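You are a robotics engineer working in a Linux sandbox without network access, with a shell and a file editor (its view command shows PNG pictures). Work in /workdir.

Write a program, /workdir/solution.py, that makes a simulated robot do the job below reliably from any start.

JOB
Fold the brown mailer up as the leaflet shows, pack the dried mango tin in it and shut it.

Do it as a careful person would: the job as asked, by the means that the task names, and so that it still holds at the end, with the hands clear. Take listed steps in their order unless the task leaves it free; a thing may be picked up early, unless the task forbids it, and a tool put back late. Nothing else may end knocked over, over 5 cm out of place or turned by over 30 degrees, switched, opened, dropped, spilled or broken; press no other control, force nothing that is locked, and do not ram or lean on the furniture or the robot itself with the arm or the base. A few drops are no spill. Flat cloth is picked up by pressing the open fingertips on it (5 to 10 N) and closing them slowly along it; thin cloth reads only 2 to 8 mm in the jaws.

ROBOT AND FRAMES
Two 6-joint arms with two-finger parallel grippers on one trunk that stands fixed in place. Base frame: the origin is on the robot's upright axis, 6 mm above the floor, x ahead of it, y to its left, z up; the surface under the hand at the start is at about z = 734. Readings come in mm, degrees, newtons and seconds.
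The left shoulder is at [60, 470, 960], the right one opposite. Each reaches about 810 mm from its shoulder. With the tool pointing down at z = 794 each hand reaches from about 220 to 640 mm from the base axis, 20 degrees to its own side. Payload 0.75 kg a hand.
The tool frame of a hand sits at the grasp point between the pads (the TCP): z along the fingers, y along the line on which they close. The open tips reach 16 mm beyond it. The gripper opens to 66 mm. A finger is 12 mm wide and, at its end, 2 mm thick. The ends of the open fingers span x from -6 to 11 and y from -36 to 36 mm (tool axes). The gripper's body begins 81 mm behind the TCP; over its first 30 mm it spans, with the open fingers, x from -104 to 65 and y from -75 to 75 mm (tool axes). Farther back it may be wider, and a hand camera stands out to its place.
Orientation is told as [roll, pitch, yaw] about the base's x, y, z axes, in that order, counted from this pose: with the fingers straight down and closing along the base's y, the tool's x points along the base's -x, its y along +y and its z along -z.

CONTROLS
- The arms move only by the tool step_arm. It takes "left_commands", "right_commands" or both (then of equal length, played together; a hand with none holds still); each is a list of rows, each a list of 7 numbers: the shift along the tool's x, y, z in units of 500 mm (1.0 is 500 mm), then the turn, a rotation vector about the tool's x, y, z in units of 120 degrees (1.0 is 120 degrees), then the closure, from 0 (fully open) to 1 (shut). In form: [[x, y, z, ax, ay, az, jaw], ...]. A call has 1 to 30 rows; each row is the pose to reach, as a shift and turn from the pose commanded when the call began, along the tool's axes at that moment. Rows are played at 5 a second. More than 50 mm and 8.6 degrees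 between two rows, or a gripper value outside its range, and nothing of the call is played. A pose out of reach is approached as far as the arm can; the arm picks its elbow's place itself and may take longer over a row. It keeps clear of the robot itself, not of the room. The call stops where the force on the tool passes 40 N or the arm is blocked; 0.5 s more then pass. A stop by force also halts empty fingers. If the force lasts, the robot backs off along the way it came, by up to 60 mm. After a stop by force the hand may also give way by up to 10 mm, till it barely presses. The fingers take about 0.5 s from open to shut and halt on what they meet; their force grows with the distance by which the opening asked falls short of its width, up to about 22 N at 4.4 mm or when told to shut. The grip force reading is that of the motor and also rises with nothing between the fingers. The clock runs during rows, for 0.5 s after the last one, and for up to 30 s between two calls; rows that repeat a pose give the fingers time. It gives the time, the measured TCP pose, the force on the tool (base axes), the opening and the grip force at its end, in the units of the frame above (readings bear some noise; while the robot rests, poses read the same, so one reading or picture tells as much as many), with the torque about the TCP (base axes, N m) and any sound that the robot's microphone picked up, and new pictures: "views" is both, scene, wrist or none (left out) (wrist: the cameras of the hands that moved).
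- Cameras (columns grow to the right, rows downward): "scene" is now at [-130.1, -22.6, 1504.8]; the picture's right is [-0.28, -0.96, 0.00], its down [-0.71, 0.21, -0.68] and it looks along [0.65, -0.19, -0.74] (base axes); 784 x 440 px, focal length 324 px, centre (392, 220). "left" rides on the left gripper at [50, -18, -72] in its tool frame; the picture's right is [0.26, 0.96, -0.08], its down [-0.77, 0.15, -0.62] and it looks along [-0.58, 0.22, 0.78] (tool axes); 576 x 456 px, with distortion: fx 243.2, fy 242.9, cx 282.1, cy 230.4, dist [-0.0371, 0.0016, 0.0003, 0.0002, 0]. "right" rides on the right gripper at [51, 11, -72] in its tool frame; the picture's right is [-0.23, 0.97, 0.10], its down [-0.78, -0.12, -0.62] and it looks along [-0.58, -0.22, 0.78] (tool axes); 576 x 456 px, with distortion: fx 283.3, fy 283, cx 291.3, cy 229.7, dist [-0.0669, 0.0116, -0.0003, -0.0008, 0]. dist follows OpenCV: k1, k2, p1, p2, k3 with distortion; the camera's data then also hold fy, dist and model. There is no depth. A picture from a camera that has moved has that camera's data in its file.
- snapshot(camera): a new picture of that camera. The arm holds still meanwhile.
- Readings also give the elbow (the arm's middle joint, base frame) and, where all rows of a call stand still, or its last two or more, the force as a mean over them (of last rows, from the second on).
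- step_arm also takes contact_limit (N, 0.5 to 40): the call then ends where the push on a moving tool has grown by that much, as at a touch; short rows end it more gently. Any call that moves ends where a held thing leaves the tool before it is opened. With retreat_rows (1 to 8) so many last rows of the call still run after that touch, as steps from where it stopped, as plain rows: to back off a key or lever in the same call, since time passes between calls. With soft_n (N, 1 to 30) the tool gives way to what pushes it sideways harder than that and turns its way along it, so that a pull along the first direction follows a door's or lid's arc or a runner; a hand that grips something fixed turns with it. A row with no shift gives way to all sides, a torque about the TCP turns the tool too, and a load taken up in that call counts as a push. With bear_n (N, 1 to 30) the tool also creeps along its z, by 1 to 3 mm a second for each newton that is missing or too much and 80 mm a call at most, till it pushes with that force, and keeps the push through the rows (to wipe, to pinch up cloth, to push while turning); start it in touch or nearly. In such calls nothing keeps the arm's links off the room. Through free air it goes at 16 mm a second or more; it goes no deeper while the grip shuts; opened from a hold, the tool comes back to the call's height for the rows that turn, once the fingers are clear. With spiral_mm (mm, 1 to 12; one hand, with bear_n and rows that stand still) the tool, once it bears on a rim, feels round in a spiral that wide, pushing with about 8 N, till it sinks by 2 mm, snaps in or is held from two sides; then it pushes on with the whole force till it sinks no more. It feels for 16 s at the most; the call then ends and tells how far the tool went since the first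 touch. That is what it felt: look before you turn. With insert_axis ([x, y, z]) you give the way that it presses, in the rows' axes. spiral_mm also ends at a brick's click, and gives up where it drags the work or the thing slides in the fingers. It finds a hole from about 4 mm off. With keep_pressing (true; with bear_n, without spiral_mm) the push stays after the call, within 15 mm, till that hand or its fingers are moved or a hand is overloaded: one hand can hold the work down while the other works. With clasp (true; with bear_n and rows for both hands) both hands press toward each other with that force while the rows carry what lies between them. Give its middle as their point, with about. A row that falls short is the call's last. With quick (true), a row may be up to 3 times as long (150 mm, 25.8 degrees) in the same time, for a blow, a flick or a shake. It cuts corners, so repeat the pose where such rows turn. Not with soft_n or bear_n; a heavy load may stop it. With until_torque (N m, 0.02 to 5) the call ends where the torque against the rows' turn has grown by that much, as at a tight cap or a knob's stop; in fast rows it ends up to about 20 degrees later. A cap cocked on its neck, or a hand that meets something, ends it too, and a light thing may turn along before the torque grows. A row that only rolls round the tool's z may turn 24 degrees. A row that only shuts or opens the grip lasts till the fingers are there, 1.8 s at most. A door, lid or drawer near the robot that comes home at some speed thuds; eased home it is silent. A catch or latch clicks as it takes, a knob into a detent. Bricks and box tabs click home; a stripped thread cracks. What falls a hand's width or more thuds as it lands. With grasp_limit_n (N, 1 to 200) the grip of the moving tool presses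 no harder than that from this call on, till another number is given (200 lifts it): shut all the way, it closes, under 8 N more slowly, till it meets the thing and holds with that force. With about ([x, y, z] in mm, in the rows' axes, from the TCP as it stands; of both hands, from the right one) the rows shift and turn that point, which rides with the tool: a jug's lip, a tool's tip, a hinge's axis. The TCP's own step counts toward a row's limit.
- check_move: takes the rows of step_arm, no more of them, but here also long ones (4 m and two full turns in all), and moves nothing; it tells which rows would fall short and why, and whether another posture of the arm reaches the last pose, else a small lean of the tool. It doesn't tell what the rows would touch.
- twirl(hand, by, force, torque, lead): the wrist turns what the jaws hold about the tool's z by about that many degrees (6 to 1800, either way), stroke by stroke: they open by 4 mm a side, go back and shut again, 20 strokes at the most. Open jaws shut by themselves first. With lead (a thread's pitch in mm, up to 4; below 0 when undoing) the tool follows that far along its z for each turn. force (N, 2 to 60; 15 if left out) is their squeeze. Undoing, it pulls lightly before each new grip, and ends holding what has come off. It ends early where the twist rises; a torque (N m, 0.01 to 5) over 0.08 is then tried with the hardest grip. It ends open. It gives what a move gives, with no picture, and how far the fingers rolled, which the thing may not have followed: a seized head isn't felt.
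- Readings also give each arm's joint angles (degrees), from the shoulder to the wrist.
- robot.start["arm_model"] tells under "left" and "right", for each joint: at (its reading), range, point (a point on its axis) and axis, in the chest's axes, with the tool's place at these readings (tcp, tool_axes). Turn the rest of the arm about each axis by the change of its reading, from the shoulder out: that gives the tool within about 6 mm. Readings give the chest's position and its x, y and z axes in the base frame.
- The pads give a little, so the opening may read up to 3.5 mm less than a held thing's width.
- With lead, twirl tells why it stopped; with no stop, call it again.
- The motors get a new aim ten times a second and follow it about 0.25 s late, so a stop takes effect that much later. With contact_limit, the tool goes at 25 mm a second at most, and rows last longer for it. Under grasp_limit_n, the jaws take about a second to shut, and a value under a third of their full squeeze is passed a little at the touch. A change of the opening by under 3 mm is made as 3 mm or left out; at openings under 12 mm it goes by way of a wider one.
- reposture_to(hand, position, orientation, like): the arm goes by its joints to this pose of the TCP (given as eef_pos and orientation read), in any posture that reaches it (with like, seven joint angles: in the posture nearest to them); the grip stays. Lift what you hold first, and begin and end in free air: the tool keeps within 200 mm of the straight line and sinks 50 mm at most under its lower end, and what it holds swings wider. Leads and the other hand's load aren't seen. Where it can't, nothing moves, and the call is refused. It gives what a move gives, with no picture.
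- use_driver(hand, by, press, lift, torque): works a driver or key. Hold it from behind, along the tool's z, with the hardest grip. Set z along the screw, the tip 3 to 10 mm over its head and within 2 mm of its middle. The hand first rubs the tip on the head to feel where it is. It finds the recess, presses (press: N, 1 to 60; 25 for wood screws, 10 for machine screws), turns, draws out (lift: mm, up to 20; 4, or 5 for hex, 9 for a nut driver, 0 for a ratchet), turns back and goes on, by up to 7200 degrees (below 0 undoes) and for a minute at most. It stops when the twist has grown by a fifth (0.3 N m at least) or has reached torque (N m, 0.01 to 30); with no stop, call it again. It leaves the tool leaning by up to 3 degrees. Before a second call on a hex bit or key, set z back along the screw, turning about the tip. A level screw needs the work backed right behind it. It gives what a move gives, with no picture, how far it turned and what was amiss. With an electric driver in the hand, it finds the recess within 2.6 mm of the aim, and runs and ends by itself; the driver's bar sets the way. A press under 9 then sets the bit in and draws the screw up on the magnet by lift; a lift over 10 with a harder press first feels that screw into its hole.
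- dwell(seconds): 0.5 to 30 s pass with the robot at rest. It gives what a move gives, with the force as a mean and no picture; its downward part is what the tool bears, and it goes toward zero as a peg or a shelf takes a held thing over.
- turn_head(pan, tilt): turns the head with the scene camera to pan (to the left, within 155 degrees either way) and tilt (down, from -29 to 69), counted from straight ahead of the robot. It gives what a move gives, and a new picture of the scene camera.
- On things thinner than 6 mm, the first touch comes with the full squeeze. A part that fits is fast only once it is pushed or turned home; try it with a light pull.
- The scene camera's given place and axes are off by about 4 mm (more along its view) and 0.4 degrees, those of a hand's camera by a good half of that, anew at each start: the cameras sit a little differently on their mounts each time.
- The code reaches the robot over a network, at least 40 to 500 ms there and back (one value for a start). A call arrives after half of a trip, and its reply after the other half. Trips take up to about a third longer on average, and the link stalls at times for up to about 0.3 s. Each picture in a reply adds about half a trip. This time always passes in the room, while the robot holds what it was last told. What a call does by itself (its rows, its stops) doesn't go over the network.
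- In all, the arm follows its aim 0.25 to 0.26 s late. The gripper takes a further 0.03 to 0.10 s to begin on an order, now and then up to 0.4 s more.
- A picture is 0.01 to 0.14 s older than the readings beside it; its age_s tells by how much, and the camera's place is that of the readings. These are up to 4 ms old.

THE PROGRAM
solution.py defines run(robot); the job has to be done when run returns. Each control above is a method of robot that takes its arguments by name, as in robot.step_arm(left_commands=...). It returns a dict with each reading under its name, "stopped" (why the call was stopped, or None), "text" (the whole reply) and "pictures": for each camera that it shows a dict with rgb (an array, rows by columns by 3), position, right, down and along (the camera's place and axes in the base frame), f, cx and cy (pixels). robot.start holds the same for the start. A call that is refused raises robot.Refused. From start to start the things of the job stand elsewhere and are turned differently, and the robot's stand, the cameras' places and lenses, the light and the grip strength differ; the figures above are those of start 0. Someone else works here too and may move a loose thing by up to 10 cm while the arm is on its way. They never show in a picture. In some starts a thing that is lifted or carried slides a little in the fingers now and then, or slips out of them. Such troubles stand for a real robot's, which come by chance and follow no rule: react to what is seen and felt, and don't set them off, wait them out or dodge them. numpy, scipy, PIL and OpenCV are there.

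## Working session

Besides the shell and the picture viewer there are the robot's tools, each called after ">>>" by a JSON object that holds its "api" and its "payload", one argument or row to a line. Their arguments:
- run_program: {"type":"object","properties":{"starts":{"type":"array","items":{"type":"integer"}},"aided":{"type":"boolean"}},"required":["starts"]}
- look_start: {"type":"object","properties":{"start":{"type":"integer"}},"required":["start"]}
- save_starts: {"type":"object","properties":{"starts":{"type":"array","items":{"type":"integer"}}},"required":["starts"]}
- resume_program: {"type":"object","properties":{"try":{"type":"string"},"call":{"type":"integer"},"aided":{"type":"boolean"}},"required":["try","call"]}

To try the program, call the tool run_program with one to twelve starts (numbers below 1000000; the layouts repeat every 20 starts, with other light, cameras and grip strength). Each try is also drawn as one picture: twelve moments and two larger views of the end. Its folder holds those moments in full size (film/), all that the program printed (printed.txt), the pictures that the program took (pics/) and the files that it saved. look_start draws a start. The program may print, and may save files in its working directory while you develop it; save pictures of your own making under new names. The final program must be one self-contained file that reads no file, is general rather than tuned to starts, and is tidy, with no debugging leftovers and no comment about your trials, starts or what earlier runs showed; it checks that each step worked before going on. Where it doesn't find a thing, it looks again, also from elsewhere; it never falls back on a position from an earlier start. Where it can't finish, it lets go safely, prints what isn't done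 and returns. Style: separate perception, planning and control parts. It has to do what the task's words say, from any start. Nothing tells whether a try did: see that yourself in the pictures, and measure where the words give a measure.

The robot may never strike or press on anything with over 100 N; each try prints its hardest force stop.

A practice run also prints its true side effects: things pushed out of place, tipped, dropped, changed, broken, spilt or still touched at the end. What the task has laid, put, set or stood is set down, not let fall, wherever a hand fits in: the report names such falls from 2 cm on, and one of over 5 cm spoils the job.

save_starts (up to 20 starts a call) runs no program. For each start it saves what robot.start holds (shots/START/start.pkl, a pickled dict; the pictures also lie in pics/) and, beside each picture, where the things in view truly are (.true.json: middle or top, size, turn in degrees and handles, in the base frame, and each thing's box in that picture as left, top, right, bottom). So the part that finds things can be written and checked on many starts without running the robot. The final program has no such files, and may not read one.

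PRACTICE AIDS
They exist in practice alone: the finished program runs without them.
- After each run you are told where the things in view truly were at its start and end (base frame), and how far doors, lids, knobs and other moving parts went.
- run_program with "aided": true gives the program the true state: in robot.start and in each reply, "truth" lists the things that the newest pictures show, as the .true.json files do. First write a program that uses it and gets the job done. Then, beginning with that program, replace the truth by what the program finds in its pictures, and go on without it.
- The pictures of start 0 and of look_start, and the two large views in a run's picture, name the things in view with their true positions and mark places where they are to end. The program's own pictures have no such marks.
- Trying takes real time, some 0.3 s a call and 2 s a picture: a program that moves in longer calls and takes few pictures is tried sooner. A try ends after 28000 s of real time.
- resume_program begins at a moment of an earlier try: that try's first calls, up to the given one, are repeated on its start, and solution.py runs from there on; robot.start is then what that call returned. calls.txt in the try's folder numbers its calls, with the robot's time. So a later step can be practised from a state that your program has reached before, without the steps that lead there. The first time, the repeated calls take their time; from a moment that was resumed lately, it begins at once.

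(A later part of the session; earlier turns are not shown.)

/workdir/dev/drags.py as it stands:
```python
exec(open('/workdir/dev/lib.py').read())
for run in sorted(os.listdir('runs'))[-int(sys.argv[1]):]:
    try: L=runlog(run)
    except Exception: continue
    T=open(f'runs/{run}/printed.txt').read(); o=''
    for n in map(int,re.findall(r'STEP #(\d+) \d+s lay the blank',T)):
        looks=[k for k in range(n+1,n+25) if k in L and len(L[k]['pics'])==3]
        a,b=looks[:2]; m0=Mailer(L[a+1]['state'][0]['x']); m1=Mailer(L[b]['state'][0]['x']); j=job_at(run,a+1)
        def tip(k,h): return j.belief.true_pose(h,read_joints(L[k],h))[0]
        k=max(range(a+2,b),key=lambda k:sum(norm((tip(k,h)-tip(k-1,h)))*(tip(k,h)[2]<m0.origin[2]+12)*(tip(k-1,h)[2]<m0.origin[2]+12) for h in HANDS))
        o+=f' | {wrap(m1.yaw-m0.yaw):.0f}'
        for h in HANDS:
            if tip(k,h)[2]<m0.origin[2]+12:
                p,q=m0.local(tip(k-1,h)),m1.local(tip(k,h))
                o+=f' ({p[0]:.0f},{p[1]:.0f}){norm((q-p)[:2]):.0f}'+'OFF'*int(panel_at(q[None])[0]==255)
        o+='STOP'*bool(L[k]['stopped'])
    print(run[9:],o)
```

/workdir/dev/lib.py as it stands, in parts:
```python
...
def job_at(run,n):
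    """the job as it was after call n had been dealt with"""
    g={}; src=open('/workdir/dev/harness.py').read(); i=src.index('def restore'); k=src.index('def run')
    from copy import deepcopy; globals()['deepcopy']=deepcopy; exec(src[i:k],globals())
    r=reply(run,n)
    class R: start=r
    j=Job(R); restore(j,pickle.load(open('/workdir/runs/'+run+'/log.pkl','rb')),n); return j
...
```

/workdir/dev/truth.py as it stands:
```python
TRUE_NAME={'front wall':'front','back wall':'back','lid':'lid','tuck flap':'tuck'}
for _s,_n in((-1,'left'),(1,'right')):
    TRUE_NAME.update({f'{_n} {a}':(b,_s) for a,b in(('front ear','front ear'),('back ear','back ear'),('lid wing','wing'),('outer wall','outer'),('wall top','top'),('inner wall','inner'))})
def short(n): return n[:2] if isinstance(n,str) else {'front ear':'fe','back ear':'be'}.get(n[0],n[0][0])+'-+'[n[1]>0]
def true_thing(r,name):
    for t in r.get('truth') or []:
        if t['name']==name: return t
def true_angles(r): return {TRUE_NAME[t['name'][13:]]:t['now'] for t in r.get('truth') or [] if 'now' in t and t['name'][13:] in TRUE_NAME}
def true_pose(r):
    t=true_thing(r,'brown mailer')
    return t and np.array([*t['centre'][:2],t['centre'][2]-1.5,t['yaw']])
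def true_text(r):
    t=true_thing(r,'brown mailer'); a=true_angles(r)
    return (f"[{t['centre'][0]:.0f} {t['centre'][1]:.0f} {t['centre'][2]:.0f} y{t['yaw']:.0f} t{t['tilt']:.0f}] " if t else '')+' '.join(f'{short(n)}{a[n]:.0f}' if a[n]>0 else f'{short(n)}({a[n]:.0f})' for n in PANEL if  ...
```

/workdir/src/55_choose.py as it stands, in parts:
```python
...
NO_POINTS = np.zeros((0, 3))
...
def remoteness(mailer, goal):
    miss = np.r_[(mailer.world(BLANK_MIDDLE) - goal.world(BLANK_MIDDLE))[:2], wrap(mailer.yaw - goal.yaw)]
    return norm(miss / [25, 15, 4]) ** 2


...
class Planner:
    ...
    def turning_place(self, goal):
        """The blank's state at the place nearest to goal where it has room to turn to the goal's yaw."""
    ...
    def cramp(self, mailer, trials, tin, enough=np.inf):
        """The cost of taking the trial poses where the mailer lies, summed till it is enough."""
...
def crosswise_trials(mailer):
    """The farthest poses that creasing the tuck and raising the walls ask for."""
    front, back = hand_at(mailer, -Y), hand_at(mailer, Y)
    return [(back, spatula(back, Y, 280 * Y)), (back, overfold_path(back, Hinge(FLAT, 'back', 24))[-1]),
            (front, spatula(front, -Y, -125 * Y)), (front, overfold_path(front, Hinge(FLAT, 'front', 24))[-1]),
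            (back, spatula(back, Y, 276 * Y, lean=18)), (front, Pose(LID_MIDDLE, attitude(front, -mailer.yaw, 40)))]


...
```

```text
truly, at the start (base frame, mm): brown mailer middle [348.0, 87.0, 737.0], turned -25.0 degrees; dried mango tin middle [482.0, -92.0, 753.0], turned -170.0 degrees; brown mailer inside top [349.0, 90.0, 739.0], turned -25.0 degrees; brown mailer right front ear middle [416.0, -34.0, 737.0], turned to -0.0 degrees (shut 90.0, open 0.0); brown mailer front wall middle [313.0, 12.0, 737.0], turned to 0.0 degrees (shut 90.0, open 0.0); brown mailer right outer wall middle [455.0, 38.0, 737.0], turned to -0.0 degrees (shut 90.0, open 0.0); brown mailer right wall top middle [482.0, 25.0, 737.0], turned to 0.0 degrees (shut 90.0, open 0.0); brown mailer right inner wall middle [508.0, 13.0, 737.0], turned to 0.0 degrees (shut 90.0, open 0.0); brown mailer left lid wing middle [327.0, 278.0, 737.0], turned to 0.0 degrees (shut 90.0, open 0.0); brown mailer lid middle [416.0, 236.0, 737.0], turned to -0.0 degrees (shut 90.0, open 0.0); brown mailer left back ear middle [280.0, 208.0, 737.0], turned to 0.0 degrees (shut 90.0, open 0.0); brown mailer back wall middle [382.0, 162.0, 737.0], turned to -0.0 degrees (shut 90.0, open 0.0); brown mailer tuck flap middle [449.0, 307.0, 737.0], turned to -0.0 degrees (shut 90.0, open 0.0); brown mailer left outer wall middle [241.0, 136.0, 737.0], turned to -0.0 degrees (shut 90.0, open 0.0); brown mailer left wall top middle [214.0, 148.0, 737.0], turned to 0.0 degrees (shut 90.0, open 0.0); brown mailer right lid wing middle [507.0, 196.0, 737.0], turned to 0.0 degrees (shut 90.0, open 0.0)
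truly, at the end (base frame, mm): brown mailer right wall top middle [414.0, -97.0, 790.0], turned to 93.0 degrees (shut 90.0, open 0.0); brown mailer left wall top middle [397.0, 77.0, 790.0], turned to 91.7 degrees (shut 90.0, open 0.0); brown mailer right outer wall middle [414.0, -100.0, 764.0], turned to 89.5 degrees (shut 90.0, open 0.0); brown mailer right lid wing middle [414.0, -89.0, 769.0], turned to 88.8 degrees (shut 90.0, open 0.0); brown mailer right inner wall middle [414.0, -93.0, 764.0], turned to 86.3 degrees (shut 90.0, open 0.0); brown mailer left outer wall middle [396.0, 81.0, 764.0], turned to 89.5 degrees (shut 90.0, open 0.0); brown mailer left inner wall middle [397.0, 74.0, 764.0], turned to 87.5 degrees (shut 90.0, open 0.0); brown mailer left lid wing middle [398.0, 70.0, 769.0], turned to 88.8 degrees (shut 90.0, open 0.0); brown mailer front wall middle [349.0, -15.0, 763.0], turned to 89.3 degrees (shut 90.0, open 0.0); brown mailer tuck flap middle [352.0, -15.0, 763.0], turned to 88.0 degrees (shut 90.0, open 0.0); brown mailer lid middle [406.0, -10.0, 788.0], turned to 91.5 degrees (shut 90.0, open 0.0)
truly, parts that move: brown mailer right front ear turns from 90 (shut) to 0 (open) degrees: -0 at the start, -37.4 to 169.9 on the way, 89.5 at the end; brown mailer front wall turns from 90 (shut) to 0 (open) degrees: 0 at the start, 0 to 151.5 on the way, 89.3 at the end; brown mailer right outer wall turns from 90 (shut) to 0 (open) degrees: -0 at the start, -0 to 90.5 on the way, 89.5 at the end; brown mailer right wall top turns from 90 (shut) to 0 (open) degrees: 0 at the start, 0 to 94.2 on the way, 93 at the end; brown mailer right inner wall turns from 90 (shut) to 0 (open) degrees: 0 at the start, 0 to 109.4 on the way,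 86.3 at the end; brown mailer left lid wing turns from 90 (shut) to 0 (open) degrees: 0 at the start, -1.5 to 165.3 on the way, 88.8 at the end; brown mailer lid turns from 90 (shut) to 0 (open) degrees: -0 at the start, -35.7 to 91.5 on the way, 91.5 at the end; brown mailer left back ear turns from 90 (shut) to 0 (open) degrees: 0 at the start, -23.4 to 169.7 on the way, 89.5 at the end

start 172: the program ran to its end; ended at 841 s after 266 calls; force stops 0; side effects: none; picture: runs/124_start172/film.png
truly, at the start (base frame, mm): brown mailer middle [440.0, 385.0, 733.0], turned 156.0 degrees; dried mango tin middle [364.0, -63.0, 748.0], turned 153.0 degrees; brown mailer inside top [439.0, 382.0, 734.0], turned 156.0 degrees; brown mailer tuck flap middle [340.0, 165.0, 733.0], turned to -0.0 degrees (shut 90.0, open 0.0); brown mailer lid middle [372.0, 236.0, 733.0], turned to -0.0 degrees (shut 90.0, open 0.0); brown mailer right lid wing middle [282.0, 276.0, 733.0], turned to 0.0 degrees (shut 90.0, open 0.0); brown mailer left lid wing middle [462.0, 194.0, 733.0], turned to 0.0 degrees (shut 90.0, open 0.0); brown mailer right back ear middle [305.0, 358.0, 733.0], turned to 0.0 degrees (shut 90.0, open 0.0); brown mailer right outer wall middle [333.0, 434.0, 733.0], turned to -0.0 degrees (shut 90.0, open 0.0); brown mailer right wall top middle [306.0, 446.0, 733.0], turned to 0.0 degrees (shut 90.0, open 0.0); brown mailer right inner wall middle [280.0, 459.0, 733.0], turned to 0.0 degrees (shut 90.0, open 0.0); brown mailer back wall middle [406.0, 310.0, 733.0], turned to -0.0 degrees (shut 90.0, open 0.0); brown mailer right front ear middle [372.0, 506.0, 733.0], turned to -0.0 degrees (shut 90.0, open 0.0); brown mailer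 front wall middle [475.0, 461.0, 733.0], turned to 0.0 degrees (shut 90.0, open 0.0); brown mailer left back ear middle [509.0, 265.0, 733.0], turned to 0.0 degrees (shut 90.0, open 0.0); brown mailer left outer wall middle [547.0, 337.0, 733.0], turned to -0.0 degrees (shut 90.0, open 0.0)
truly, at the end (base frame, mm): brown mailer left wall top middle [400.0, 90.0, 786.0], turned to 91.6 degrees (shut 90.0, open 0.0); brown mailer right wall top middle [402.0, -85.0, 785.0], turned to 92.6 degrees (shut 90.0, open 0.0); brown mailer left outer wall middle [400.0, 94.0, 759.0], turned to 89.5 degrees (shut 90.0, open 0.0); brown mailer right outer wall middle [402.0, -88.0, 759.0], turned to 89.5 degrees (shut 90.0, open 0.0); brown mailer left inner wall middle [400.0, 87.0, 759.0], turned to 87.6 degrees (shut 90.0, open 0.0); brown mailer left lid wing middle [401.0, 82.0, 764.0], turned to 89.4 degrees (shut 90.0, open 0.0); brown mailer right inner wall middle [402.0, -81.0, 759.0], turned to 86.6 degrees (shut 90.0, open 0.0); brown mailer right lid wing middle [402.0, -77.0, 764.0], turned to 89.1 degrees (shut 90.0, open 0.0); oregano jar middle [311.0, -731.0, 765.0], turned -92.0 degrees; brown mailer front wall middle [344.0, 2.0, 759.0], turned to 89.2 degrees (shut 90.0, open 0.0); brown mailer tuck flap middle [347.0, 2.0, 758.0], turned to 88.2 degrees (shut 90.0, open 0.0); brown mailer lid middle [402.0, 3.0, 783.0], turned to 91.3 degrees (shut 90.0, open 0.0)
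truly, parts that move: brown mailer tuck flap turns from 90 (shut) to 0 (open) degrees: -0 at the start, -0 to 132.1 on the way, 88.2 at the end; brown mailer lid turns from 90 (shut) to 0 (open) degrees: -0 at the start, -29.8 to 91.3 on the way, 91.3 at the end; brown mailer right lid wing turns from 90 (shut) to 0 (open) degrees: 0 at the start, 0 to 172 on the way, 89.1 at the end; brown mailer left lid wing turns from 90 (shut) to 0 (open) degrees: 0 at the start, -2.4 to 172 on the way, 89.4 at the end; brown mailer right back ear turns from 90 (shut) to 0 (open) degrees: 0 at the start, -17.8 to 164.2 on the way, 89.5 at the end; brown mailer right outer wall turns from 90 (shut) to 0 (open) degrees: -0 at the start, -0 to 90.5 on the way, 89.5 at the end; brown mailer right wall top turns from 90 (shut) to 0 (open) degrees: 0 at the start, 0 to 94.1 on the way, 92.6 at the end; brown mailer right inner wall turns from 90 (shut) to 0 (open) degrees: 0 at the start, 0 to 109.3 on the way, 86.6 at the end

start 173: the program ran to its end; ended at 808 s after 265 calls; force stops 0; side effects: none; picture: runs/124_start173/film.png
truly, at the start (base frame, mm): brown mailer middle [352.0, 132.0, 747.0], turned -65.0 degrees; dried mango tin middle [464.0, -266.0, 763.0], turned 21.0 degrees; brown mailer inside top [356.0, 134.0, 749.0], turned -65.0 degrees; brown mailer right front ear middle [325.0, -4.0, 747.0], turned to -0.0 degrees (shut 90.0, open 0.0); brown mailer right inner wall middle [427.0, -28.0, 747.0], turned to 0.0 degrees (shut 90.0, open 0.0); brown mailer right wall top middle [414.0, -1.0, 747.0], turned to 0.0 degrees (shut 90.0, open 0.0); brown mailer right outer wall middle [402.0, 26.0, 747.0], turned to -0.0 degrees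 (shut 90.0, open 0.0); brown mailer front wall middle [277.0, 97.0, 747.0], turned to 0.0 degrees (shut 90.0, open 0.0); brown mailer left outer wall middle [302.0, 239.0, 747.0], turned to -0.0 degrees (shut 90.0, open 0.0); brown mailer right back ear middle [474.0, 65.0, 747.0], turned to 0.0 degrees (shut 90.0, open 0.0); brown mailer left front ear middle [231.0, 199.0, 747.0], turned to -0.0 degrees (shut 90.0, open 0.0); brown mailer left wall top middle [290.0, 266.0, 747.0], turned to 0.0 degrees (shut 90.0, open 0.0); brown mailer left back ear middle [379.0, 269.0, 747.0], turned to 0.0 degrees (shut 90.0, open 0.0); brown mailer back wall middle [427.0, 168.0, 747.0], turned to -0.0 degrees (shut 90.0, open 0.0); brown mailer left inner wall middle [277.0, 293.0, 747.0], turned to 0.0 degrees (shut 90.0, open 0.0); brown mailer left lid wing middle [460.0, 292.0, 747.0], turned to 0.0 degrees (shut 90.0, open 0.0)
truly, at the end (base frame, mm): brown mailer left wall top middle [402.0, 91.0, 800.0], turned to 91.9 degrees (shut 90.0, open 0.0); brown mailer right wall top middle [400.0, -84.0, 800.0], turned to 92.7 degrees (shut 90.0, open 0.0); brown mailer left outer wall middle [402.0, 95.0, 774.0], turned to 89.5 degrees (shut 90.0, open 0.0); brown mailer left inner wall middle [402.0, 88.0, 774.0], turned to 87.3 degrees (shut 90.0, open 0.0); brown mailer left lid wing middle [402.0, 84.0, 779.0], turned to 88.8 degrees (shut 90.0, open 0.0); brown mailer right outer wall middle [400.0, -87.0, 774.0], turned to 89.5 degrees (shut 90.0, open 0.0); brown mailer right inner wall middle [400.0, -80.0, 774.0], turned to 86.5 degrees (shut 90.0, open 0.0); brown mailer right lid wing middle [400.0, -76.0, 779.0], turned to 88.8 degrees (shut 90.0, open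 0.0); brown mailer front wall middle [344.0, 4.0, 774.0], turned to 89.2 degrees (shut 90.0, open 0.0); brown mailer tuck flap middle [347.0, 4.0, 773.0], turned to 88.3 degrees (shut 90.0, open 0.0); brown mailer lid middle [402.0, 4.0, 798.0], turned to 91.2 degrees (shut 90.0, open 0.0)
truly, parts that move: brown mailer right front ear turns from 90 (shut) to 0 (open) degrees: -0 at the start, -31.9 to 172 on the way, 89.5 at the end; brown mailer right inner wall turns from 90 (shut) to 0 (open) degrees: 0 at the start, -0.1 to 100.8 on the way, 86.5 at the end; brown mailer right wall top turns from 90 (shut) to 0 (open) degrees: 0 at the start, 0 to 94.1 on the way, 92.7 at the end; brown mailer right outer wall turns from 90 (shut) to 0 (open) degrees: -0 at the start, -0 to 90.5 on the way, 89.5 at the end; brown mailer front wall turns from 90 (shut) to 0 (open) degrees: 0 at the start, 0 to 150.2 on the way, 89.2 at the end; brown mailer left outer wall turns from 90 (shut) to 0 (open) degrees: -0 at the start, -0 to 90.5 on the way, 89.5 at the end; brown mailer right back ear turns from 90 (shut) to 0 (open) degrees: 0 at the start, -23.5 to 163.8 on the way, 89.5 at the end; brown mailer left front ear turns from 90 (shut) to 0 (open) degrees: -0 at the start, -31.9 to 172 on the way, 89.5 at the end
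```

```bash
cd /workdir && python3 dev/brief.py 12; python3 dev/drags.py 12 | grep OFF
```

```text
== 124_start162   END []
== 124_start163   END []
== 124_start164   END []
== 124_start165   END []
== 124_start166   END []
== 124_start167  #41LayBlaStr* #276ShuLid[WRONG tu124]  END []
== 124_start168  #43LayBlaStr* #51LayBlaStr* #59LayBlaStr*  END []
== 124_start169   END []
== 124_start170   END []
== 124_start171  #253ShuLid[WRONG tu150]  END []
== 124_start172   END []
== 124_start173   END []
```

```bash
cd /workdir && cat src/*.py > backup/clean_124.py; python3 dev/drags.py 12; grep -v "^ *$" runs/124_start168/printed.txt | grep -A3 "lay the blank" | grep "=>" | cut -c1-100; python3 - <<'E'
exec(open('/workdir/dev/lib.py').read())
j=job_at('124_start168',59); print(j.crosswise.state[:4])
print([j.plan.cramp(s, crosswise_trials(s), NO_POINTS) for s in (j.mailer,j.crosswise)], remoteness(j.mailer,j.crosswise), j.plan.turning_place(j.crosswise).state[:4])
E
```

```text
162  | -57 (-112,83)14 (110,80)31 | -27 (-115,-78)6 (109,81)11
163  | -38 (113,80)15 (-111,-29)18
164  | 38 (-111,80)21 (113,-79)6
165  | 19 (-109,82)4 (61,-29)20
166  | -38 (-61,-83)5 (111,83)19 | -21 (-2,-82)9 (110,80)6
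167  | 50 (-2,-83)34 (110,81)9 | 47 (-112,83)37 (-1,-82)20 | 30 (-111,83)36 (2,-83)9 | 15 (1,168)10 (-110,-80)6
168  | -45 (-110,82)12 (2,-81)51 | -38 (-111,82)6 (111,-80)20 | -54 (-111,-78)27 (108,30)8 | -28 (-115,-80)7 (110,80)2 | -6 (-116,-81)3 (59,162)23 | 1 (-115,-81)2 (113,79)6
169  | -10 (-2,-84)2 (-1,195)21
170  | -43 (-113,-79)9 (110,81)30
171  | 29 (-110,82)21 (1,-82)28 | 4 (-111,79)3 (114,-80)2
172  | 5 (-2,29)7 | 14 (-2,-83)9 (111,79)13
173  | 53 (-112,83)22 (-0,-83)37 | 10 (-110,81)4 (112,-79)1
  => [425 103 738 y-71 t0]  
  => [419 133 738 y-109 t0]  
  => [437 170 738 y-163 t0]  
  => [461 167 738 y169 t0]  
  => [423 78 738 y163 t0]  
  => [412 66 738 y164 t0]  
[405.16  62.87 735.16 164.  ]
[np.float64(58.68953806047193), np.float64(25.286479949951172)] 1.1673040680782676 [405.16  62.87 735.16 164.  ]
```

```bash
cd /workdir && cat src/10_base.py; sed -n 1,15p src/20_mailer.py; sed -n 62,200p src/20_mailer.py; sed -n 78,100p src/30_arm.py; sed -n 62,260p src/45_find.py
```

```text
"""Fold the mailer, pack the tin and shut the lid.  Units: mm, degrees, newtons.

Parts: models (mailer, arm), perception, planning, control, and the job itself.
"""
import re
from collections import Counter, namedtuple
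from contextlib import suppress
from copy import copy
from functools import lru_cache, partial
from itertools import product

import cv2
import numpy as np
from scipy.spatial.transform import Rotation

X, Y, Z = np.eye(3)
RAD = np.pi / 180
norm = np.linalg.norm


def sin(angle):
    return np.sin(np.radians(angle))


def cos(angle):
    return np.cos(np.radians(angle))


def atan2(y, x):
    return np.degrees(np.arctan2(y, x))


def acos(value):
    return np.degrees(np.arccos(np.clip(value, -1, 1)))


def wrap(angle, period=360):
    return (angle + period / 2) % period - period / 2


def unit(vector):
    return vector / np.maximum(norm(vector, axis=-1, keepdims=True), 1e-9)


def dot(a, b):
    return (a * b).sum(-1)


def turn(vector):
    """Rotation matrices of rotation vectors."""
    vector = np.asarray(vector, float)
    return Rotation.from_rotvec(vector.reshape(-1, 3) * RAD).as_matrix().reshape(vector.shape + (3,))


def about(axis, angle):
    return turn(np.multiply.outer(angle, axis))


def turn_between(first, second):
    return Rotation.from_matrix(second @ first.T).as_rotvec() / RAD


def apply(matrix, vector):
    return (matrix @ np.asarray(vector, float)[..., None])[..., 0]


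def grid(*axes):
    return np.stack(np.meshgrid(*axes, indexing='ij'), -1).reshape(-1, len(axes)).astype(float)


class Setback(Exception):
    """A step did not go as planned; it may be tried again."""


# ======================================================================================
# Model of the mailer.  Its frame: origin on the table under the middle of the floor,
# u along the front wall, v toward the lid.  Side -1 is at negative u, side +1 opposite.
# ======================================================================================
CARD = 3.0
Panel = namedtuple('Panel', 'parent pivot out outline')


def rectangle(u0, u1, v0, v1):
    return [(u0, v0), (u1, v0), (u1, v1), (u0, v1)]


def mirrored(outline, su=1, sv=1):
    return [(su * u, sv * v) for u, v in outline[::su * sv]]



def sample_edges(spacing=5):
    """Points along all outlines: their panel, their place on the blank and their outward normal."""
    rows = []
    for k, outline in [(k, panel.outline) for k, panel in enumerate(PANELS)] + [(0, slot) for slot in SLOTS]:
        for a, b in zip(outline, np.roll(outline, -1, 0)):
            count, (du, dv) = int(norm(b - a) / spacing), unit(b - a)
            rows += [(k, *(a + (b - a) * (i + .5) / count), CARD / 2, dv, -du, 0) for i in range(count)]
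    rows = np.array(rows)
    return rows[:, 0].astype(int), rows[:, 1:4], rows[:, 4:]


def sample_faces(spacing=12):
    points = grid(np.arange(-198, 199, spacing), np.arange(-106, 265, spacing), [CARD / 2])
    points = points[panel_at(points) != NO_PANEL]
    return panel_at(points).astype(int), points


def lineage():
    """[i, k] tells whether the crease of panel k moves panel i."""
    moved = np.eye(len(PANELS), dtype=bool)
    for k, panel in enumerate(PANELS[1:], 1):
        moved[k] |= moved[panel.parent]
    return moved


EDGE_PANEL, EDGE_POINT, EDGE_NORMAL = sample_edges()
FACE_PANEL, FACE_POINT = sample_faces()
MOVED_BY = lineage()
PIVOTS = np.array([panel.pivot for panel in PANELS])
AXES = np.cross([panel.out for panel in PANELS], Z)


def crease(name):
    """Where a crease's angle is kept in a mailer's state."""
    return 3 + PANEL[name]


class Mailer:
    """The mailer in one state: x, y, table height, yaw, then the angles of all creases."""

    def __init__(self, state):
        self.state = state = np.array(state[:N_MAILER], float)
        self.origin, self.yaw, self.place = state[:3], state[3], state[[0, 1, 3]]
        bends = turn(AXES * state[3:, None])
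        self.R, self.t = np.empty_like(bends), np.empty_like(PIVOTS)
        self.R[0], self.t[0] = about(Z, self.yaw), self.origin
        for k, panel in enumerate(PANELS[1:], 1):
            self.R[k] = self.R[panel.parent] @ bends[k]
            self.t[k] = self.t[panel.parent] + (self.R[panel.parent] - self.R[k]) @ panel.pivot
        self.axes = self.R[0]

    def __getitem__(self, name):
        return self.state[crease(name)]

    def bent(self, angles):
        state = self.state.copy()
        for name, angle in angles.items():
            state[crease(name)] = angle
        return Mailer(state)

    def placed(self, x, y, yaw):
        return Mailer(np.r_[x, y, self.state[2], yaw, self.state[4:]])

    def unplaced(self):
        return Mailer(np.r_[0, 0, 0, 0, self.state[4:]])

    def locate(self, panels, points):
        """Where places of the flat blank are now."""
        return apply(self.R[panels], points) + self.t[panels]

    def world(self, points):
        return np.asarray(points, float) @ self.axes.T + self.origin

    def local(self, points):
        return (points - self.origin) @ self.axes

    def surface(self):
        return np.vstack([self.locate(FACE_PANEL, FACE_POINT), self.locate(EDGE_PANEL, EDGE_POINT)[::2]])

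    def cast(self, eye, rays):
        """The distance and the panel of the first card that each ray meets."""
        starts = np.einsum('kji,kj->ki', self.R, eye - self.t)[:, None]
        ways = rays @ self.R
        depth = (CARD / 2 - starts[..., 2]) / np.where(abs(ways[..., 2]) < 1e-6, 1e-6, ways[..., 2])
        hit = panel_at(starts + depth[..., None] * ways) == np.arange(len(PANELS))[:, None]
        depth = np.where(hit & (depth > 0), depth, np.inf)
        return depth.min(0), depth.argmin(0)


FLAT = Mailer(np.zeros(N_MAILER))




def box_distance(points, boxes):
    """The distance from each point to the nearest box; below zero inside."""
    beyond = np.maximum(boxes[:, 0] - points[..., None, :], points[..., None, :] - boxes[:, 1])
    return (norm(np.maximum(beyond, 0), axis=-1) + np.minimum(beyond.max(-1), 0)).min(-1)


def box_hides(eye, points, boxes):
    """Whether any box lies between the eye and each point."""
    way = (points - eye)[:, None, None] + 1e-9
    cuts = (boxes - eye) / way
    return (np.maximum(cuts.min(2).max(-1), 0) < np.minimum(cuts.max(2).min(-1), 1)).any(1)




def redder_than_table(view, height, margin):
    """A map that is 1 where the picture is clearly redder than the table, -1 on the table, 0 if unknown."""
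    logs, seen = from_above(view, height)
    seen &= logs[..., 1] < max(view.logs[..., 1].max() - .05, np.median(logs[seen, 1]) + .1)
    redness = logs[..., 0] - logs[..., 1]
    ahead = seen & (norm(map_points(0) - [420, 0, 0], axis=-1) < 350)
    return np.clip((redness - np.percentile(redness[ahead], 25)) / margin - 1, -1, 1) * seen


def match_shape(scores, yaws, template):
    """The x, y and yaw at which a template, a function of points in its own frame, best fits a map."""
    window, best = grid(*[np.arange(-60, 61) * CELL] * 2, [0]).reshape(121, 121, 3), (-np.inf,)
    for yaw in yaws:
        fits = cv2.matchTemplate(np.float32(np.pad(scores, 60)), np.float32(template(window @ about(Z, yaw))),
                                 cv2.TM_CCORR)
        row, column = np.unravel_index(fits.argmax(), fits.shape)
        best = max(best, (fits.max(), MAP_X[row], MAP_Y[column], yaw))
    return np.array(best[1:], float)


def find_blank(view, height):
    def template(points):
        shape = panel_at(points) != NO_PANEL
        inner, outer = shape & grown(~shape, 5), ~shape & grown(shape, 5)
        return shape / shape.sum() + inner / inner.sum() - 2 * outer / outer.sum()

    return match_shape(redder_than_table(view, height, .08), range(-180, 180, 3), template)


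def find_leaflet(view, height, table, blank, yaw):
    """The middle of the leaflet's lower edge, and the direction in which it leans back."""
    def template(points):
        back, aside = points[..., 0], abs(points[..., 1])
        sheet = (back > 0) & (aside < LEAFLET[0, 1, 1])
        return sheet * (.3 + (back < 50)) - (~sheet & (abs(back) < 50) & (aside < 270))

    scores = np.where(blank, -1, redder_than_table(view, height, .05)) * table
    return match_shape(scores, yaw + np.arange(-24, 25, 2), template)


def on_table(place, height, points):
    """Where points of a thing lie that stands at place: x, y, yaw."""
    return points @ np.swapaxes(about(Z, place[..., 2]), -1, -2) + (place * [1, 1, 0] + Z * height)[..., None, :]


def tin_corners(place, height):
    return on_table(place, height, grid([-.5, .5], [-.5, .5], [0, 1]) * TIN)


def tin_scores(view, places, height, shown, blur):
    """How clearly the orange ends at the outline and at the label of a tin at each place, and how much of it shows."""
    feet, along = on_table(places, height, TIN_RIM * TIN * [1, 1, 0]), on_table(places * Z, 0, TIN_RIM_ALONG)
    averted = dot(view.eye - feet, np.cross(along, Z)) < 0
    outline = view.orange_edge(feet + Z * TIN[2] * averted[..., None], along, blur)
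    label = view.orange_edge(on_table(places, height, TIN_RIM * LABEL), -along, blur)
    seen = read_map(shown, feet)
    return np.sqrt(dot(outline, seen) * dot(label, seen)) / (seen.sum(1) + 2), seen.mean(1)


def orange_spots(view, height, allowed):
    """The places over allowed cells of the map where the picture is most orange."""
    rgb, cells = view.rgb / view.white, map_points(height + TIN[2] / 2)
    orange = 1.5 * rgb[..., 0] - .5 * rgb[..., 1] - 1.7 * rgb[..., 2]
    pixels, spots = view.project(cells), []
    strength = (sample(cv2.GaussianBlur(orange, (0, 0), 1), pixels) * view.inside(pixels) * allowed).ravel()
    cells, least = cells.reshape(-1, 3), max(.05, .3 * strength.max())
    while len(spots) < 3 and strength.max() > least:
        spots.append(cells[strength.argmax()] * [1, 1, 0])
        strength[norm((cells - spots[-1])[:, :2], axis=1) < 130] = 0
    return spots


def unhidden(view, mailer):
    """A map that is 1 where neither the robot nor the mailer would hide the top of the tin."""
    points = map_points(mailer.origin[2] + TIN[2])
    flat = points.reshape(-1, 3)
    seen = view.sees(flat)
    seen[seen] = mailer.cast(view.eye, unit(flat[seen] - view.eye))[0] > norm(flat[seen] - view.eye, axis=1)
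    return np.float32(seen.reshape(points.shape[:2]))


def find_tin(views, mailer, allowed):
    """x, y and yaw of the tin, or None."""
    height, maps = mailer.origin[2], [unhidden(view, mailer) for view in views]
    spots = [orange_spots(view, height, allowed & (shown > 0)) for view, shown in zip(views, maps)]

    def best_near(place, step, count):
        trials = place + grid(*[np.arange(-count, count + 1) * step] * 3) * [1, 1, 1.3]
        evidence, weight = 0, .3
        for view, shown in zip(views, maps):
            pixel = norm(place * [1, 1, 0] + Z * height - view.eye) / view.data['f']
            score, share = tin_scores(view, trials, height, shown, max(1., round(.6 * step / pixel)))
            share *= 3 / max(pixel, 1)
            evidence, weight = evidence + share * (score - .1), weight + share
        evidence *= read_map(np.float32(allowed), trials)
        best = evidence.argmax()
        return evidence[best] / weight[best], tuple(trials[best])

    found = [best_near(np.array(best_near(spot, 9, 7)[1]), 2.5, 4) for spot in sum(spots, [])]
    score, place = best_near(np.array(max(found)[1]), .7, 4) if found else (0, None)
    return np.array(place) if score > .17 else None


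def tin_frames(poses):
    """The middle and axes of a tin whose lower end rests on the mailer's floor; a pose is u, v, yaw and pitch."""
    u, v, yaw, pitch = np.transpose(poses)
    height = CARD + (TIN[0] * abs(sin(pitch)) + TIN[2] * cos(pitch)) / 2
    return np.stack([u, v, height], -1), about(Z, yaw) @ about(Y, pitch)


def label_scores(views, mailer, poses, step):
    """How well the tin's white label fits at each pose: the orange ends on all its sides."""
    middles, axes = tin_frames(poses)
    points = mailer.world(middles[:, None] + apply(axes[:, None], (TIN_RIM - Z / 2) * LABEL))
    along, total = apply(axes[:, None], -TIN_RIM_ALONG) @ mailer.axes.T, 0
    for view in views:
        pixel = norm(mailer.origin - view.eye) / view.data['f']
        sides = view.orange_edge(points, along, max(1., round(.4 * step / pixel)))
        total += np.sqrt(sides.reshape(len(poses), 2, 2, -1).mean(3).prod(1)).mean(1)
    return total / len(views)


def find_tin_at_tray(views, mailer):
    """The pose of the tin if it lies in the tray or leans on a side wall, else None."""
    poses = grid(np.arange(-160, 161, 8), np.arange(-32, 33, 8), np.arange(-24, 25, 12), np.arange(-70, 71, 10))
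    poses = poses[(abs(poses[:, 0]) < 30) == (abs(poses[:, 3]) < 15)]
    poses = poses[np.argsort(-label_scores(views, mailer, poses, 8))[:30]]
    for step in (4, 2, 1):
        poses = (poses[:, None] + grid(*[[-step, 0, step]] * 4)).reshape(-1, 4)
        poses = poses[np.argsort(-label_scores(views, mailer, poses, step))[:30]]
    return poses[0] if label_scores(views, mailer, poses[:1], 1) > .33 else None


def table_top(votes):
    """The turned rectangle of the map that holds the most votes, its far long side left open, and its yaw."""
    cells, best = map_points(0)[::2, ::2].reshape(-1, 3), (-np.inf,)
    for yaw in np.arange(-90, 90, 1.5):
        bins = np.int32((cells @ about(Z, yaw))[:, :2] / 10 + 150.5)
        table = np.bincount(bins @ [300, 1], votes[::2, ::2].ravel(), 300 * 300).reshape(300, 300)
        sums = np.cumsum(np.cumsum(table, 0), 1)
        sums = sums[50:] - sums[:-50]
        totals = sums - np.minimum.accumulate(sums, 1)
        front, left = np.unravel_index(totals.argmax(), totals.shape)
        best = max(best, (totals.max(), yaw, front + 1, sums[front, :left + 1].argmin() + 1, left + 1))
    _, yaw, front, right, left = best
    bins = map_points(0) @ about(Z, yaw) / 10 + 150.5
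    return (bins[..., 0] >= front) & (bins[..., 1] >= right) & (bins[..., 1] < left), yaw


class Site:
    """Where the table top is, and where the leaflet stands on it."""

    def __init__(self, views, mailer):
        height = mailer.origin[2]
        blank = panel_at(mailer.local(map_points(height))) != NO_PANEL
        votes = sum(self.table_votes(view, height, blank) * (1 if view.name == 'scene' else .3) for view in views)
        near = norm(map_points(0) - [250, 0, 0], axis=-1) < 650
        table, yaw = table_top((np.where(blank, 0, votes) - .02) * near)
        self.leaflet = find_leaflet(next(view for view in views if view.name == 'scene'), height, table, blank, yaw)
        inner, outer = (cv2.distanceTransform(np.uint8(part), cv2.DIST_L2, 5) for part in (table, ~table))
        self.depth = np.clip(inner - outer, -200, 200) * CELL
        self.free = table & near & (self.from_leaflet(map_points(0), 0) > 20) & (MAP_X[:, None] < 700)

    @staticmethod
    def table_votes(view, height, blank):
        """1 where the map has the tint of the table round the blank, -1 where not, 0 in glare or hidden."""
        logs, seen = from_above(view, height)
        logs = cv2.GaussianBlur(logs, (0, 0), 1)
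        tint, ring = logs[..., ::2] - logs[..., 1:2], seen & grown(blank, 16) & ~grown(blank, 3)
        if ring.sum() < 200:
            return 0
        ring &= tint[..., 0] < np.percentile(tint[ring, 0], 60)
        unlike = norm((tint - np.median(tint[ring], 0)) / [.09, .12], axis=-1)
        light = logs[..., 1] - np.median(logs[ring, 1])
        votes = np.clip(3 - 3 * np.maximum(unlike, -light / .6), -1, 1)
        return np.where(light > .05, np.maximum(votes, 0), votes) * seen

    def inland(self, points):
        """How far points lie inside the table's edge."""
        return read_map(self.depth, points)

    def from_leaflet(self, points, height):
        return box_distance((points - np.r_[self.leaflet[:2], height]) @ about(Z, self.leaflet[2]), LEAFLET)
```

```bash
cd /workdir && wc -l src/*.py && cat src/10_base.py src/20_mailer.py src/30_arm.py
```

```text
    74 src/10_base.py
   155 src/20_mailer.py
    92 src/30_arm.py
   334 src/40_belief.py
   248 src/45_find.py
    72 src/47_eyes.py
   282 src/50_plan.py
   314 src/55_choose.py
   183 src/60_control.py
   513 src/70_job.py
    12 src/80_run.py
  2279 total
"""Fold the mailer, pack the tin and shut the lid.  Units: mm, degrees, newtons.

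Parts: models (mailer, arm), perception, planning, control, and the job itself.
"""
import re
from collections import Counter, namedtuple
from contextlib import suppress
from copy import copy
from functools import lru_cache, partial
from itertools import product

import cv2
import numpy as np
from scipy.spatial.transform import Rotation

X, Y, Z = np.eye(3)
RAD = np.pi / 180
norm = np.linalg.norm


def sin(angle):
    return np.sin(np.radians(angle))


def cos(angle):
    return np.cos(np.radians(angle))


def atan2(y, x):
    return np.degrees(np.arctan2(y, x))


def acos(value):
    return np.degrees(np.arccos(np.clip(value, -1, 1)))


def wrap(angle, period=360):
    return (angle + period / 2) % period - period / 2


def unit(vector):
    return vector / np.maximum(norm(vector, axis=-1, keepdims=True), 1e-9)


def dot(a, b):
    return (a * b).sum(-1)


def turn(vector):
    """Rotation matrices of rotation vectors."""
    vector = np.asarray(vector, float)
    return Rotation.from_rotvec(vector.reshape(-1, 3) * RAD).as_matrix().reshape(vector.shape + (3,))


def about(axis, angle):
    return turn(np.multiply.outer(angle, axis))


def turn_between(first, second):
    return Rotation.from_matrix(second @ first.T).as_rotvec() / RAD


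def apply(matrix, vector):
    return (matrix @ np.asarray(vector, float)[..., None])[..., 0]


def grid(*axes):
    return np.stack(np.meshgrid(*axes, indexing='ij'), -1).reshape(-1, len(axes)).astype(float)


class Setback(Exception):
    """A step did not go as planned; it may be tried again."""


# ======================================================================================
# Model of the mailer.  Its frame: origin on the table under the middle of the floor,
# u along the front wall, v toward the lid.  Side -1 is at negative u, side +1 opposite.
# ======================================================================================
CARD = 3.0
Panel = namedtuple('Panel', 'parent pivot out outline')


def rectangle(u0, u1, v0, v1):
    return [(u0, v0), (u1, v0), (u1, v1), (u0, v1)]


def mirrored(outline, su=1, sv=1):
    return [(su * u, sv * v) for u, v in outline[::su * sv]]


def cut_pattern():
    """The panels of the flat blank, each with its crease and its outline, parents first."""
    notch = [(0.1, -100), (5.5, -101.5), (9.5, -105.5), (11, -111.3), (87.4, -111.3), (87.4, -56.5)]
    tuck = [(75, 219), (74.6, 246), (72.6, 253.7), (68.7, 259.3), (63, 263.2), (54.5, 266.3)]
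    ear = [(87.4, 59.6), (135.5, 59.6), (139.5, 64), (139.5, 93), (113, 106.5), (87.4, 108.5)]
    wing = [(79.5, 113), (89, 116), (99, 123.5), (107, 132.5), (114.5, 143.5), (123, 159), (123, 197),
            (79.5, 213)]
    inner = [(202, 18.7), (205, 21.2), (205, 39), (202, 41.4), (202, 51.3), (150.7, 54.2)]
    rows = [('floor', None, 0, Y, rectangle(-90.7, 90.7, -56.5, 56.5)),
            ('front', 'floor', 56.5, -Y, notch + mirrored(notch, -1)),
            ('back', 'floor', 56.5, Y, rectangle(-87.4, 87.4, 56.5, 109.5)),
            ('lid', 'back', 109.5, Y, rectangle(-79.5, 79.5, 109.5, 219)),
            ('tuck', 'lid', 219, Y, tuck + mirrored(tuck, -1))]
    for s in (-1, 1):
        rows += [(('front ear', s), 'front', 87.4, s * X, mirrored(ear, s, -1)),
                 (('back ear', s), 'back', 87.4, s * X, mirrored(ear, s)),
                 (('wing', s), 'lid', 79.5, s * X, mirrored(wing, s)),
                 (('outer', s), 'floor', 90.7, s * X, mirrored(rectangle(90.7, 143.8, -57.8, 57.8), s)),
                 (('top', s), ('outer', s), 143.8, s * X, mirrored(rectangle(143.8, 150.7, -53.9, 53.9), s)),
                 (('inner', s), ('top', s), 150.7, s * X, mirrored(mirrored(inner, 1, -1) + inner, s))]
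    index = {row[0]: k for k, row in enumerate(rows)}
    return index, [Panel(index.get(parent), out * reach + Z * CARD / 2, out, np.array(outline, float))
                   for _, parent, reach, out, outline in rows]


PANEL, PANELS = cut_pattern()
N_MAILER = 3 + len(PANELS)
SLOTS = [np.array(mirrored(rectangle(81.2, 85.8, 18.2, 42), su, sv)[::-1]) for su in (-1, 1) for sv in (-1, 1)]
SHEET_ORIGIN, SHEET_SCALE, NO_PANEL = np.array([-220, -130]), 4, 255


def draw_sheet():
    sheet = np.full((420 * SHEET_SCALE, 440 * SHEET_SCALE), NO_PANEL, np.uint8)
    for k, outline in [(k, panel.outline) for k, panel in enumerate(PANELS)] + [(NO_PANEL, slot) for slot in SLOTS]:
        cv2.fillPoly(sheet, [np.int32(np.round((outline - SHEET_ORIGIN) * SHEET_SCALE))], k)
    return sheet


SHEET = draw_sheet()


def panel_at(points):
    """Which panel lies at these places of the flat blank."""
    cell = np.clip((points[..., :2] - SHEET_ORIGIN) * SHEET_SCALE + .5, 0, np.array(SHEET.shape[::-1]) - 1)
    return SHEET[cell[..., 1].astype(int), cell[..., 0].astype(int)]


def sample_edges(spacing=5):
    """Points along all outlines: their panel, their place on the blank and their outward normal."""
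    rows = []
    for k, outline in [(k, panel.outline) for k, panel in enumerate(PANELS)] + [(0, slot) for slot in SLOTS]:
        for a, b in zip(outline, np.roll(outline, -1, 0)):
            count, (du, dv) = int(norm(b - a) / spacing), unit(b - a)
            rows += [(k, *(a + (b - a) * (i + .5) / count), CARD / 2, dv, -du, 0) for i in range(count)]
    rows = np.array(rows)
    return rows[:, 0].astype(int), rows[:, 1:4], rows[:, 4:]


def sample_faces(spacing=12):
    points = grid(np.arange(-198, 199, spacing), np.arange(-106, 265, spacing), [CARD / 2])
    points = points[panel_at(points) != NO_PANEL]
    return panel_at(points).astype(int), points


def lineage():
    """[i, k] tells whether the crease of panel k moves panel i."""
    moved = np.eye(len(PANELS), dtype=bool)
    for k, panel in enumerate(PANELS[1:], 1):
        moved[k] |= moved[panel.parent]
    return moved


EDGE_PANEL, EDGE_POINT, EDGE_NORMAL = sample_edges()
FACE_PANEL, FACE_POINT = sample_faces()
MOVED_BY = lineage()
PIVOTS = np.array([panel.pivot for panel in PANELS])
AXES = np.cross([panel.out for panel in PANELS], Z)


def crease(name):
    """Where a crease's angle is kept in a mailer's state."""
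    return 3 + PANEL[name]


class Mailer:
    """The mailer in one state: x, y, table height, yaw, then the angles of all creases."""

    def __init__(self, state):
        self.state = state = np.array(state[:N_MAILER], float)
        self.origin, self.yaw, self.place = state[:3], state[3], state[[0, 1, 3]]
        bends = turn(AXES * state[3:, None])
        self.R, self.t = np.empty_like(bends), np.empty_like(PIVOTS)
        self.R[0], self.t[0] = about(Z, self.yaw), self.origin
        for k, panel in enumerate(PANELS[1:], 1):
            self.R[k] = self.R[panel.parent] @ bends[k]
            self.t[k] = self.t[panel.parent] + (self.R[panel.parent] - self.R[k]) @ panel.pivot
        self.axes = self.R[0]

    def __getitem__(self, name):
        return self.state[crease(name)]

    def bent(self, angles):
        state = self.state.copy()
        for name, angle in angles.items():
            state[crease(name)] = angle
        return Mailer(state)

    def placed(self, x, y, yaw):
        return Mailer(np.r_[x, y, self.state[2], yaw, self.state[4:]])

    def unplaced(self):
        return Mailer(np.r_[0, 0, 0, 0, self.state[4:]])

    def locate(self, panels, points):
        """Where places of the flat blank are now."""
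        return apply(self.R[panels], points) + self.t[panels]

    def world(self, points):
        return np.asarray(points, float) @ self.axes.T + self.origin

    def local(self, points):
        return (points - self.origin) @ self.axes

    def surface(self):
        return np.vstack([self.locate(FACE_PANEL, FACE_POINT), self.locate(EDGE_PANEL, EDGE_POINT)[::2]])

    def cast(self, eye, rays):
        """The distance and the panel of the first card that each ray meets."""
        starts = np.einsum('kji,kj->ki', self.R, eye - self.t)[:, None]
        ways = rays @ self.R
        depth = (CARD / 2 - starts[..., 2]) / np.where(abs(ways[..., 2]) < 1e-6, 1e-6, ways[..., 2])
        hit = panel_at(starts + depth[..., None] * ways) == np.arange(len(PANELS))[:, None]
        depth = np.where(hit & (depth > 0), depth, np.inf)
        return depth.min(0), depth.argmin(0)


FLAT = Mailer(np.zeros(N_MAILER))


# ======================================================================================
# Model of the arms
# ======================================================================================
HANDS = ('left', 'right')
OTHER = {'left': 'right', 'right': 'left'}
SIDE = {'left': 1, 'right': -1}
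SHOULDER = {hand: np.array([60.1, 470 * SIDE[hand], 959.9]) for hand in HANDS}
UPPER_ARM, FOREARM, HAND_LENGTH = np.array([60., 0, 300]), 300., 199.7
JOINT_LOW, JOINT_HIGH = np.array([-175, -104, 2, -175, -105, -175]), np.array([175, 70, 178, 175, 126, 175])
TIP = np.array([3.4, 0, 16.5])
OPEN = 66.
DECK_EDGE = 181.
DECK = np.array([[[-300, -600, 772], [DECK_EDGE, 600, 836]]])

Pose = namedtuple('Pose', 'p R gap push', defaults=(0., np.zeros(3)))
Pose.__doc__ = 'A hand: the point between its fingertips, its axes, its opening, the force it exerts.'


class Chain:
    """The links of one arm at the joint angles q."""

    def __init__(self, hand, q):
        s = -SIDE[hand]
        steps = turn([s * q[0] * Z, q[1] * Y, q[2] * Y, s * q[3] * Z, q[4] * Y, s * q[5] * Z])
        frames = [steps[0]]
        for step in steps[1:]:
            frames.append(frames[-1] @ step)
        self.upper, self.fore, self.R = frames[1], frames[2], frames[5]
        self.elbow = SHOULDER[hand] + self.upper @ UPPER_ARM
        self.wrist = self.elbow + self.fore[:, 2] * FOREARM
        self.tcp = self.wrist + self.R[:, 2] * HAND_LENGTH
        self.tip = self.tcp + self.R @ TIP
        self.axes = apply(np.array(frames), [s * Z, Y, Y, s * Z, Y, s * Z])
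        joints = np.array([SHOULDER[hand]] * 2 + [self.elbow] + [self.wrist] * 3)
        self.levers = np.cross(self.axes, self.tip - joints)


def solve_joints(hand, tip, R):
    """Joint angles for fingertip poses, and how far each is from the end of the arm's reach."""
    s, upper, crank = -SIDE[hand], norm(UPPER_ARM), atan2(UPPER_ARM[0], UPPER_ARM[2])
    wrist = tip - R @ (TIP + Z * HAND_LENGTH) - SHOULDER[hand]
    span = norm(wrist, axis=-1)
    waist, slope = atan2(wrist[..., 1], wrist[..., 0]), acos(wrist[..., 2] / span)
    near = acos((upper ** 2 + span ** 2 - FOREARM ** 2) / (2 * upper * span))
    far = acos((FOREARM ** 2 + span ** 2 - upper ** 2) / (2 * FOREARM * span))
    W = np.swapaxes(about(Z, waist) @ about(Y, slope + far), -1, -2) @ R
    q = [s * waist, slope - near - crank, near + far + crank, s * atan2(W[..., 1, 2], W[..., 0, 2]),
         acos(W[..., 2, 2]), s * atan2(W[..., 2, 1], -W[..., 2, 0])]
    return np.stack(q, -1), upper + FOREARM - span


def flipped_wrist(q):
    return wrap(q * [1, 1, 1, 1, -1, 1] + [0, 0, 0, 180, 0, 180])


@lru_cache(maxsize=512)
def hand_boxes(hand, gap):
    """Boxes round a hand, as low and high corners from its fingertips: fingers first, camera last."""
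    slices = [(-8, 8, 9, -16, 0), (-15, 12, 16, -32, -16), (-22, 18, 22, -50, -32), (-30, 26, 25, -96, -50)]
    boxes = [[(x0, min(s * gap / 2, s * (gap / 2 + thick)), z0), (x1, max(s * gap / 2, s * (gap / 2 + thick)), z1)]
             for x0, x1, thick, z0, z1 in slices for s in (-1, 1)]
    eye = -15 * SIDE[hand]
    boxes += [[(-26, -76, -128), (24, 76, -94)], [(-44, -22, -165), (22, 22, -96)],
              [(-32, -32, -250), (30, 32, -160)], [(-108, -23, -158), (-44, 23, -102)],
              [(24, eye - 20, -118), (66, eye + 20, -82)]]
    return np.array(boxes, float)


@lru_cache(maxsize=512)
def hand_points(hand, gap):
    """Points on the outside of a hand, from its fingertips: 32 on the fingers, then the body."""
    rings = [(-5, 5, 2, 0), (-13, 10, 11, -22), (-21, 17, 22, -47), (-30, 26, 25, -73)]
    fingers = [(x, s * (gap / 2 + y), z)
               for x0, x1, thick, z in rings for s in (-1, 1) for x in (x0, x1) for y in (0, thick)]
    body = [grid(*(np.linspace(a, b, int((b - a) / 30) + 2) for a, b in zip(*box)))
            for box in hand_boxes(hand, gap)[8:]]
    return np.vstack([fingers] + body)


def box_distance(points, boxes):
    """The distance from each point to the nearest box; below zero inside."""
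    beyond = np.maximum(boxes[:, 0] - points[..., None, :], points[..., None, :] - boxes[:, 1])
    return (norm(np.maximum(beyond, 0), axis=-1) + np.minimum(beyond.max(-1), 0)).min(-1)


def box_hides(eye, points, boxes):
    """Whether any box lies between the eye and each point."""
    way = (points - eye)[:, None, None] + 1e-9
    cuts = (boxes - eye) / way
    return (np.maximum(cuts.min(2).max(-1), 0) < np.minimum(cuts.max(2).min(-1), 1)).any(1)
```

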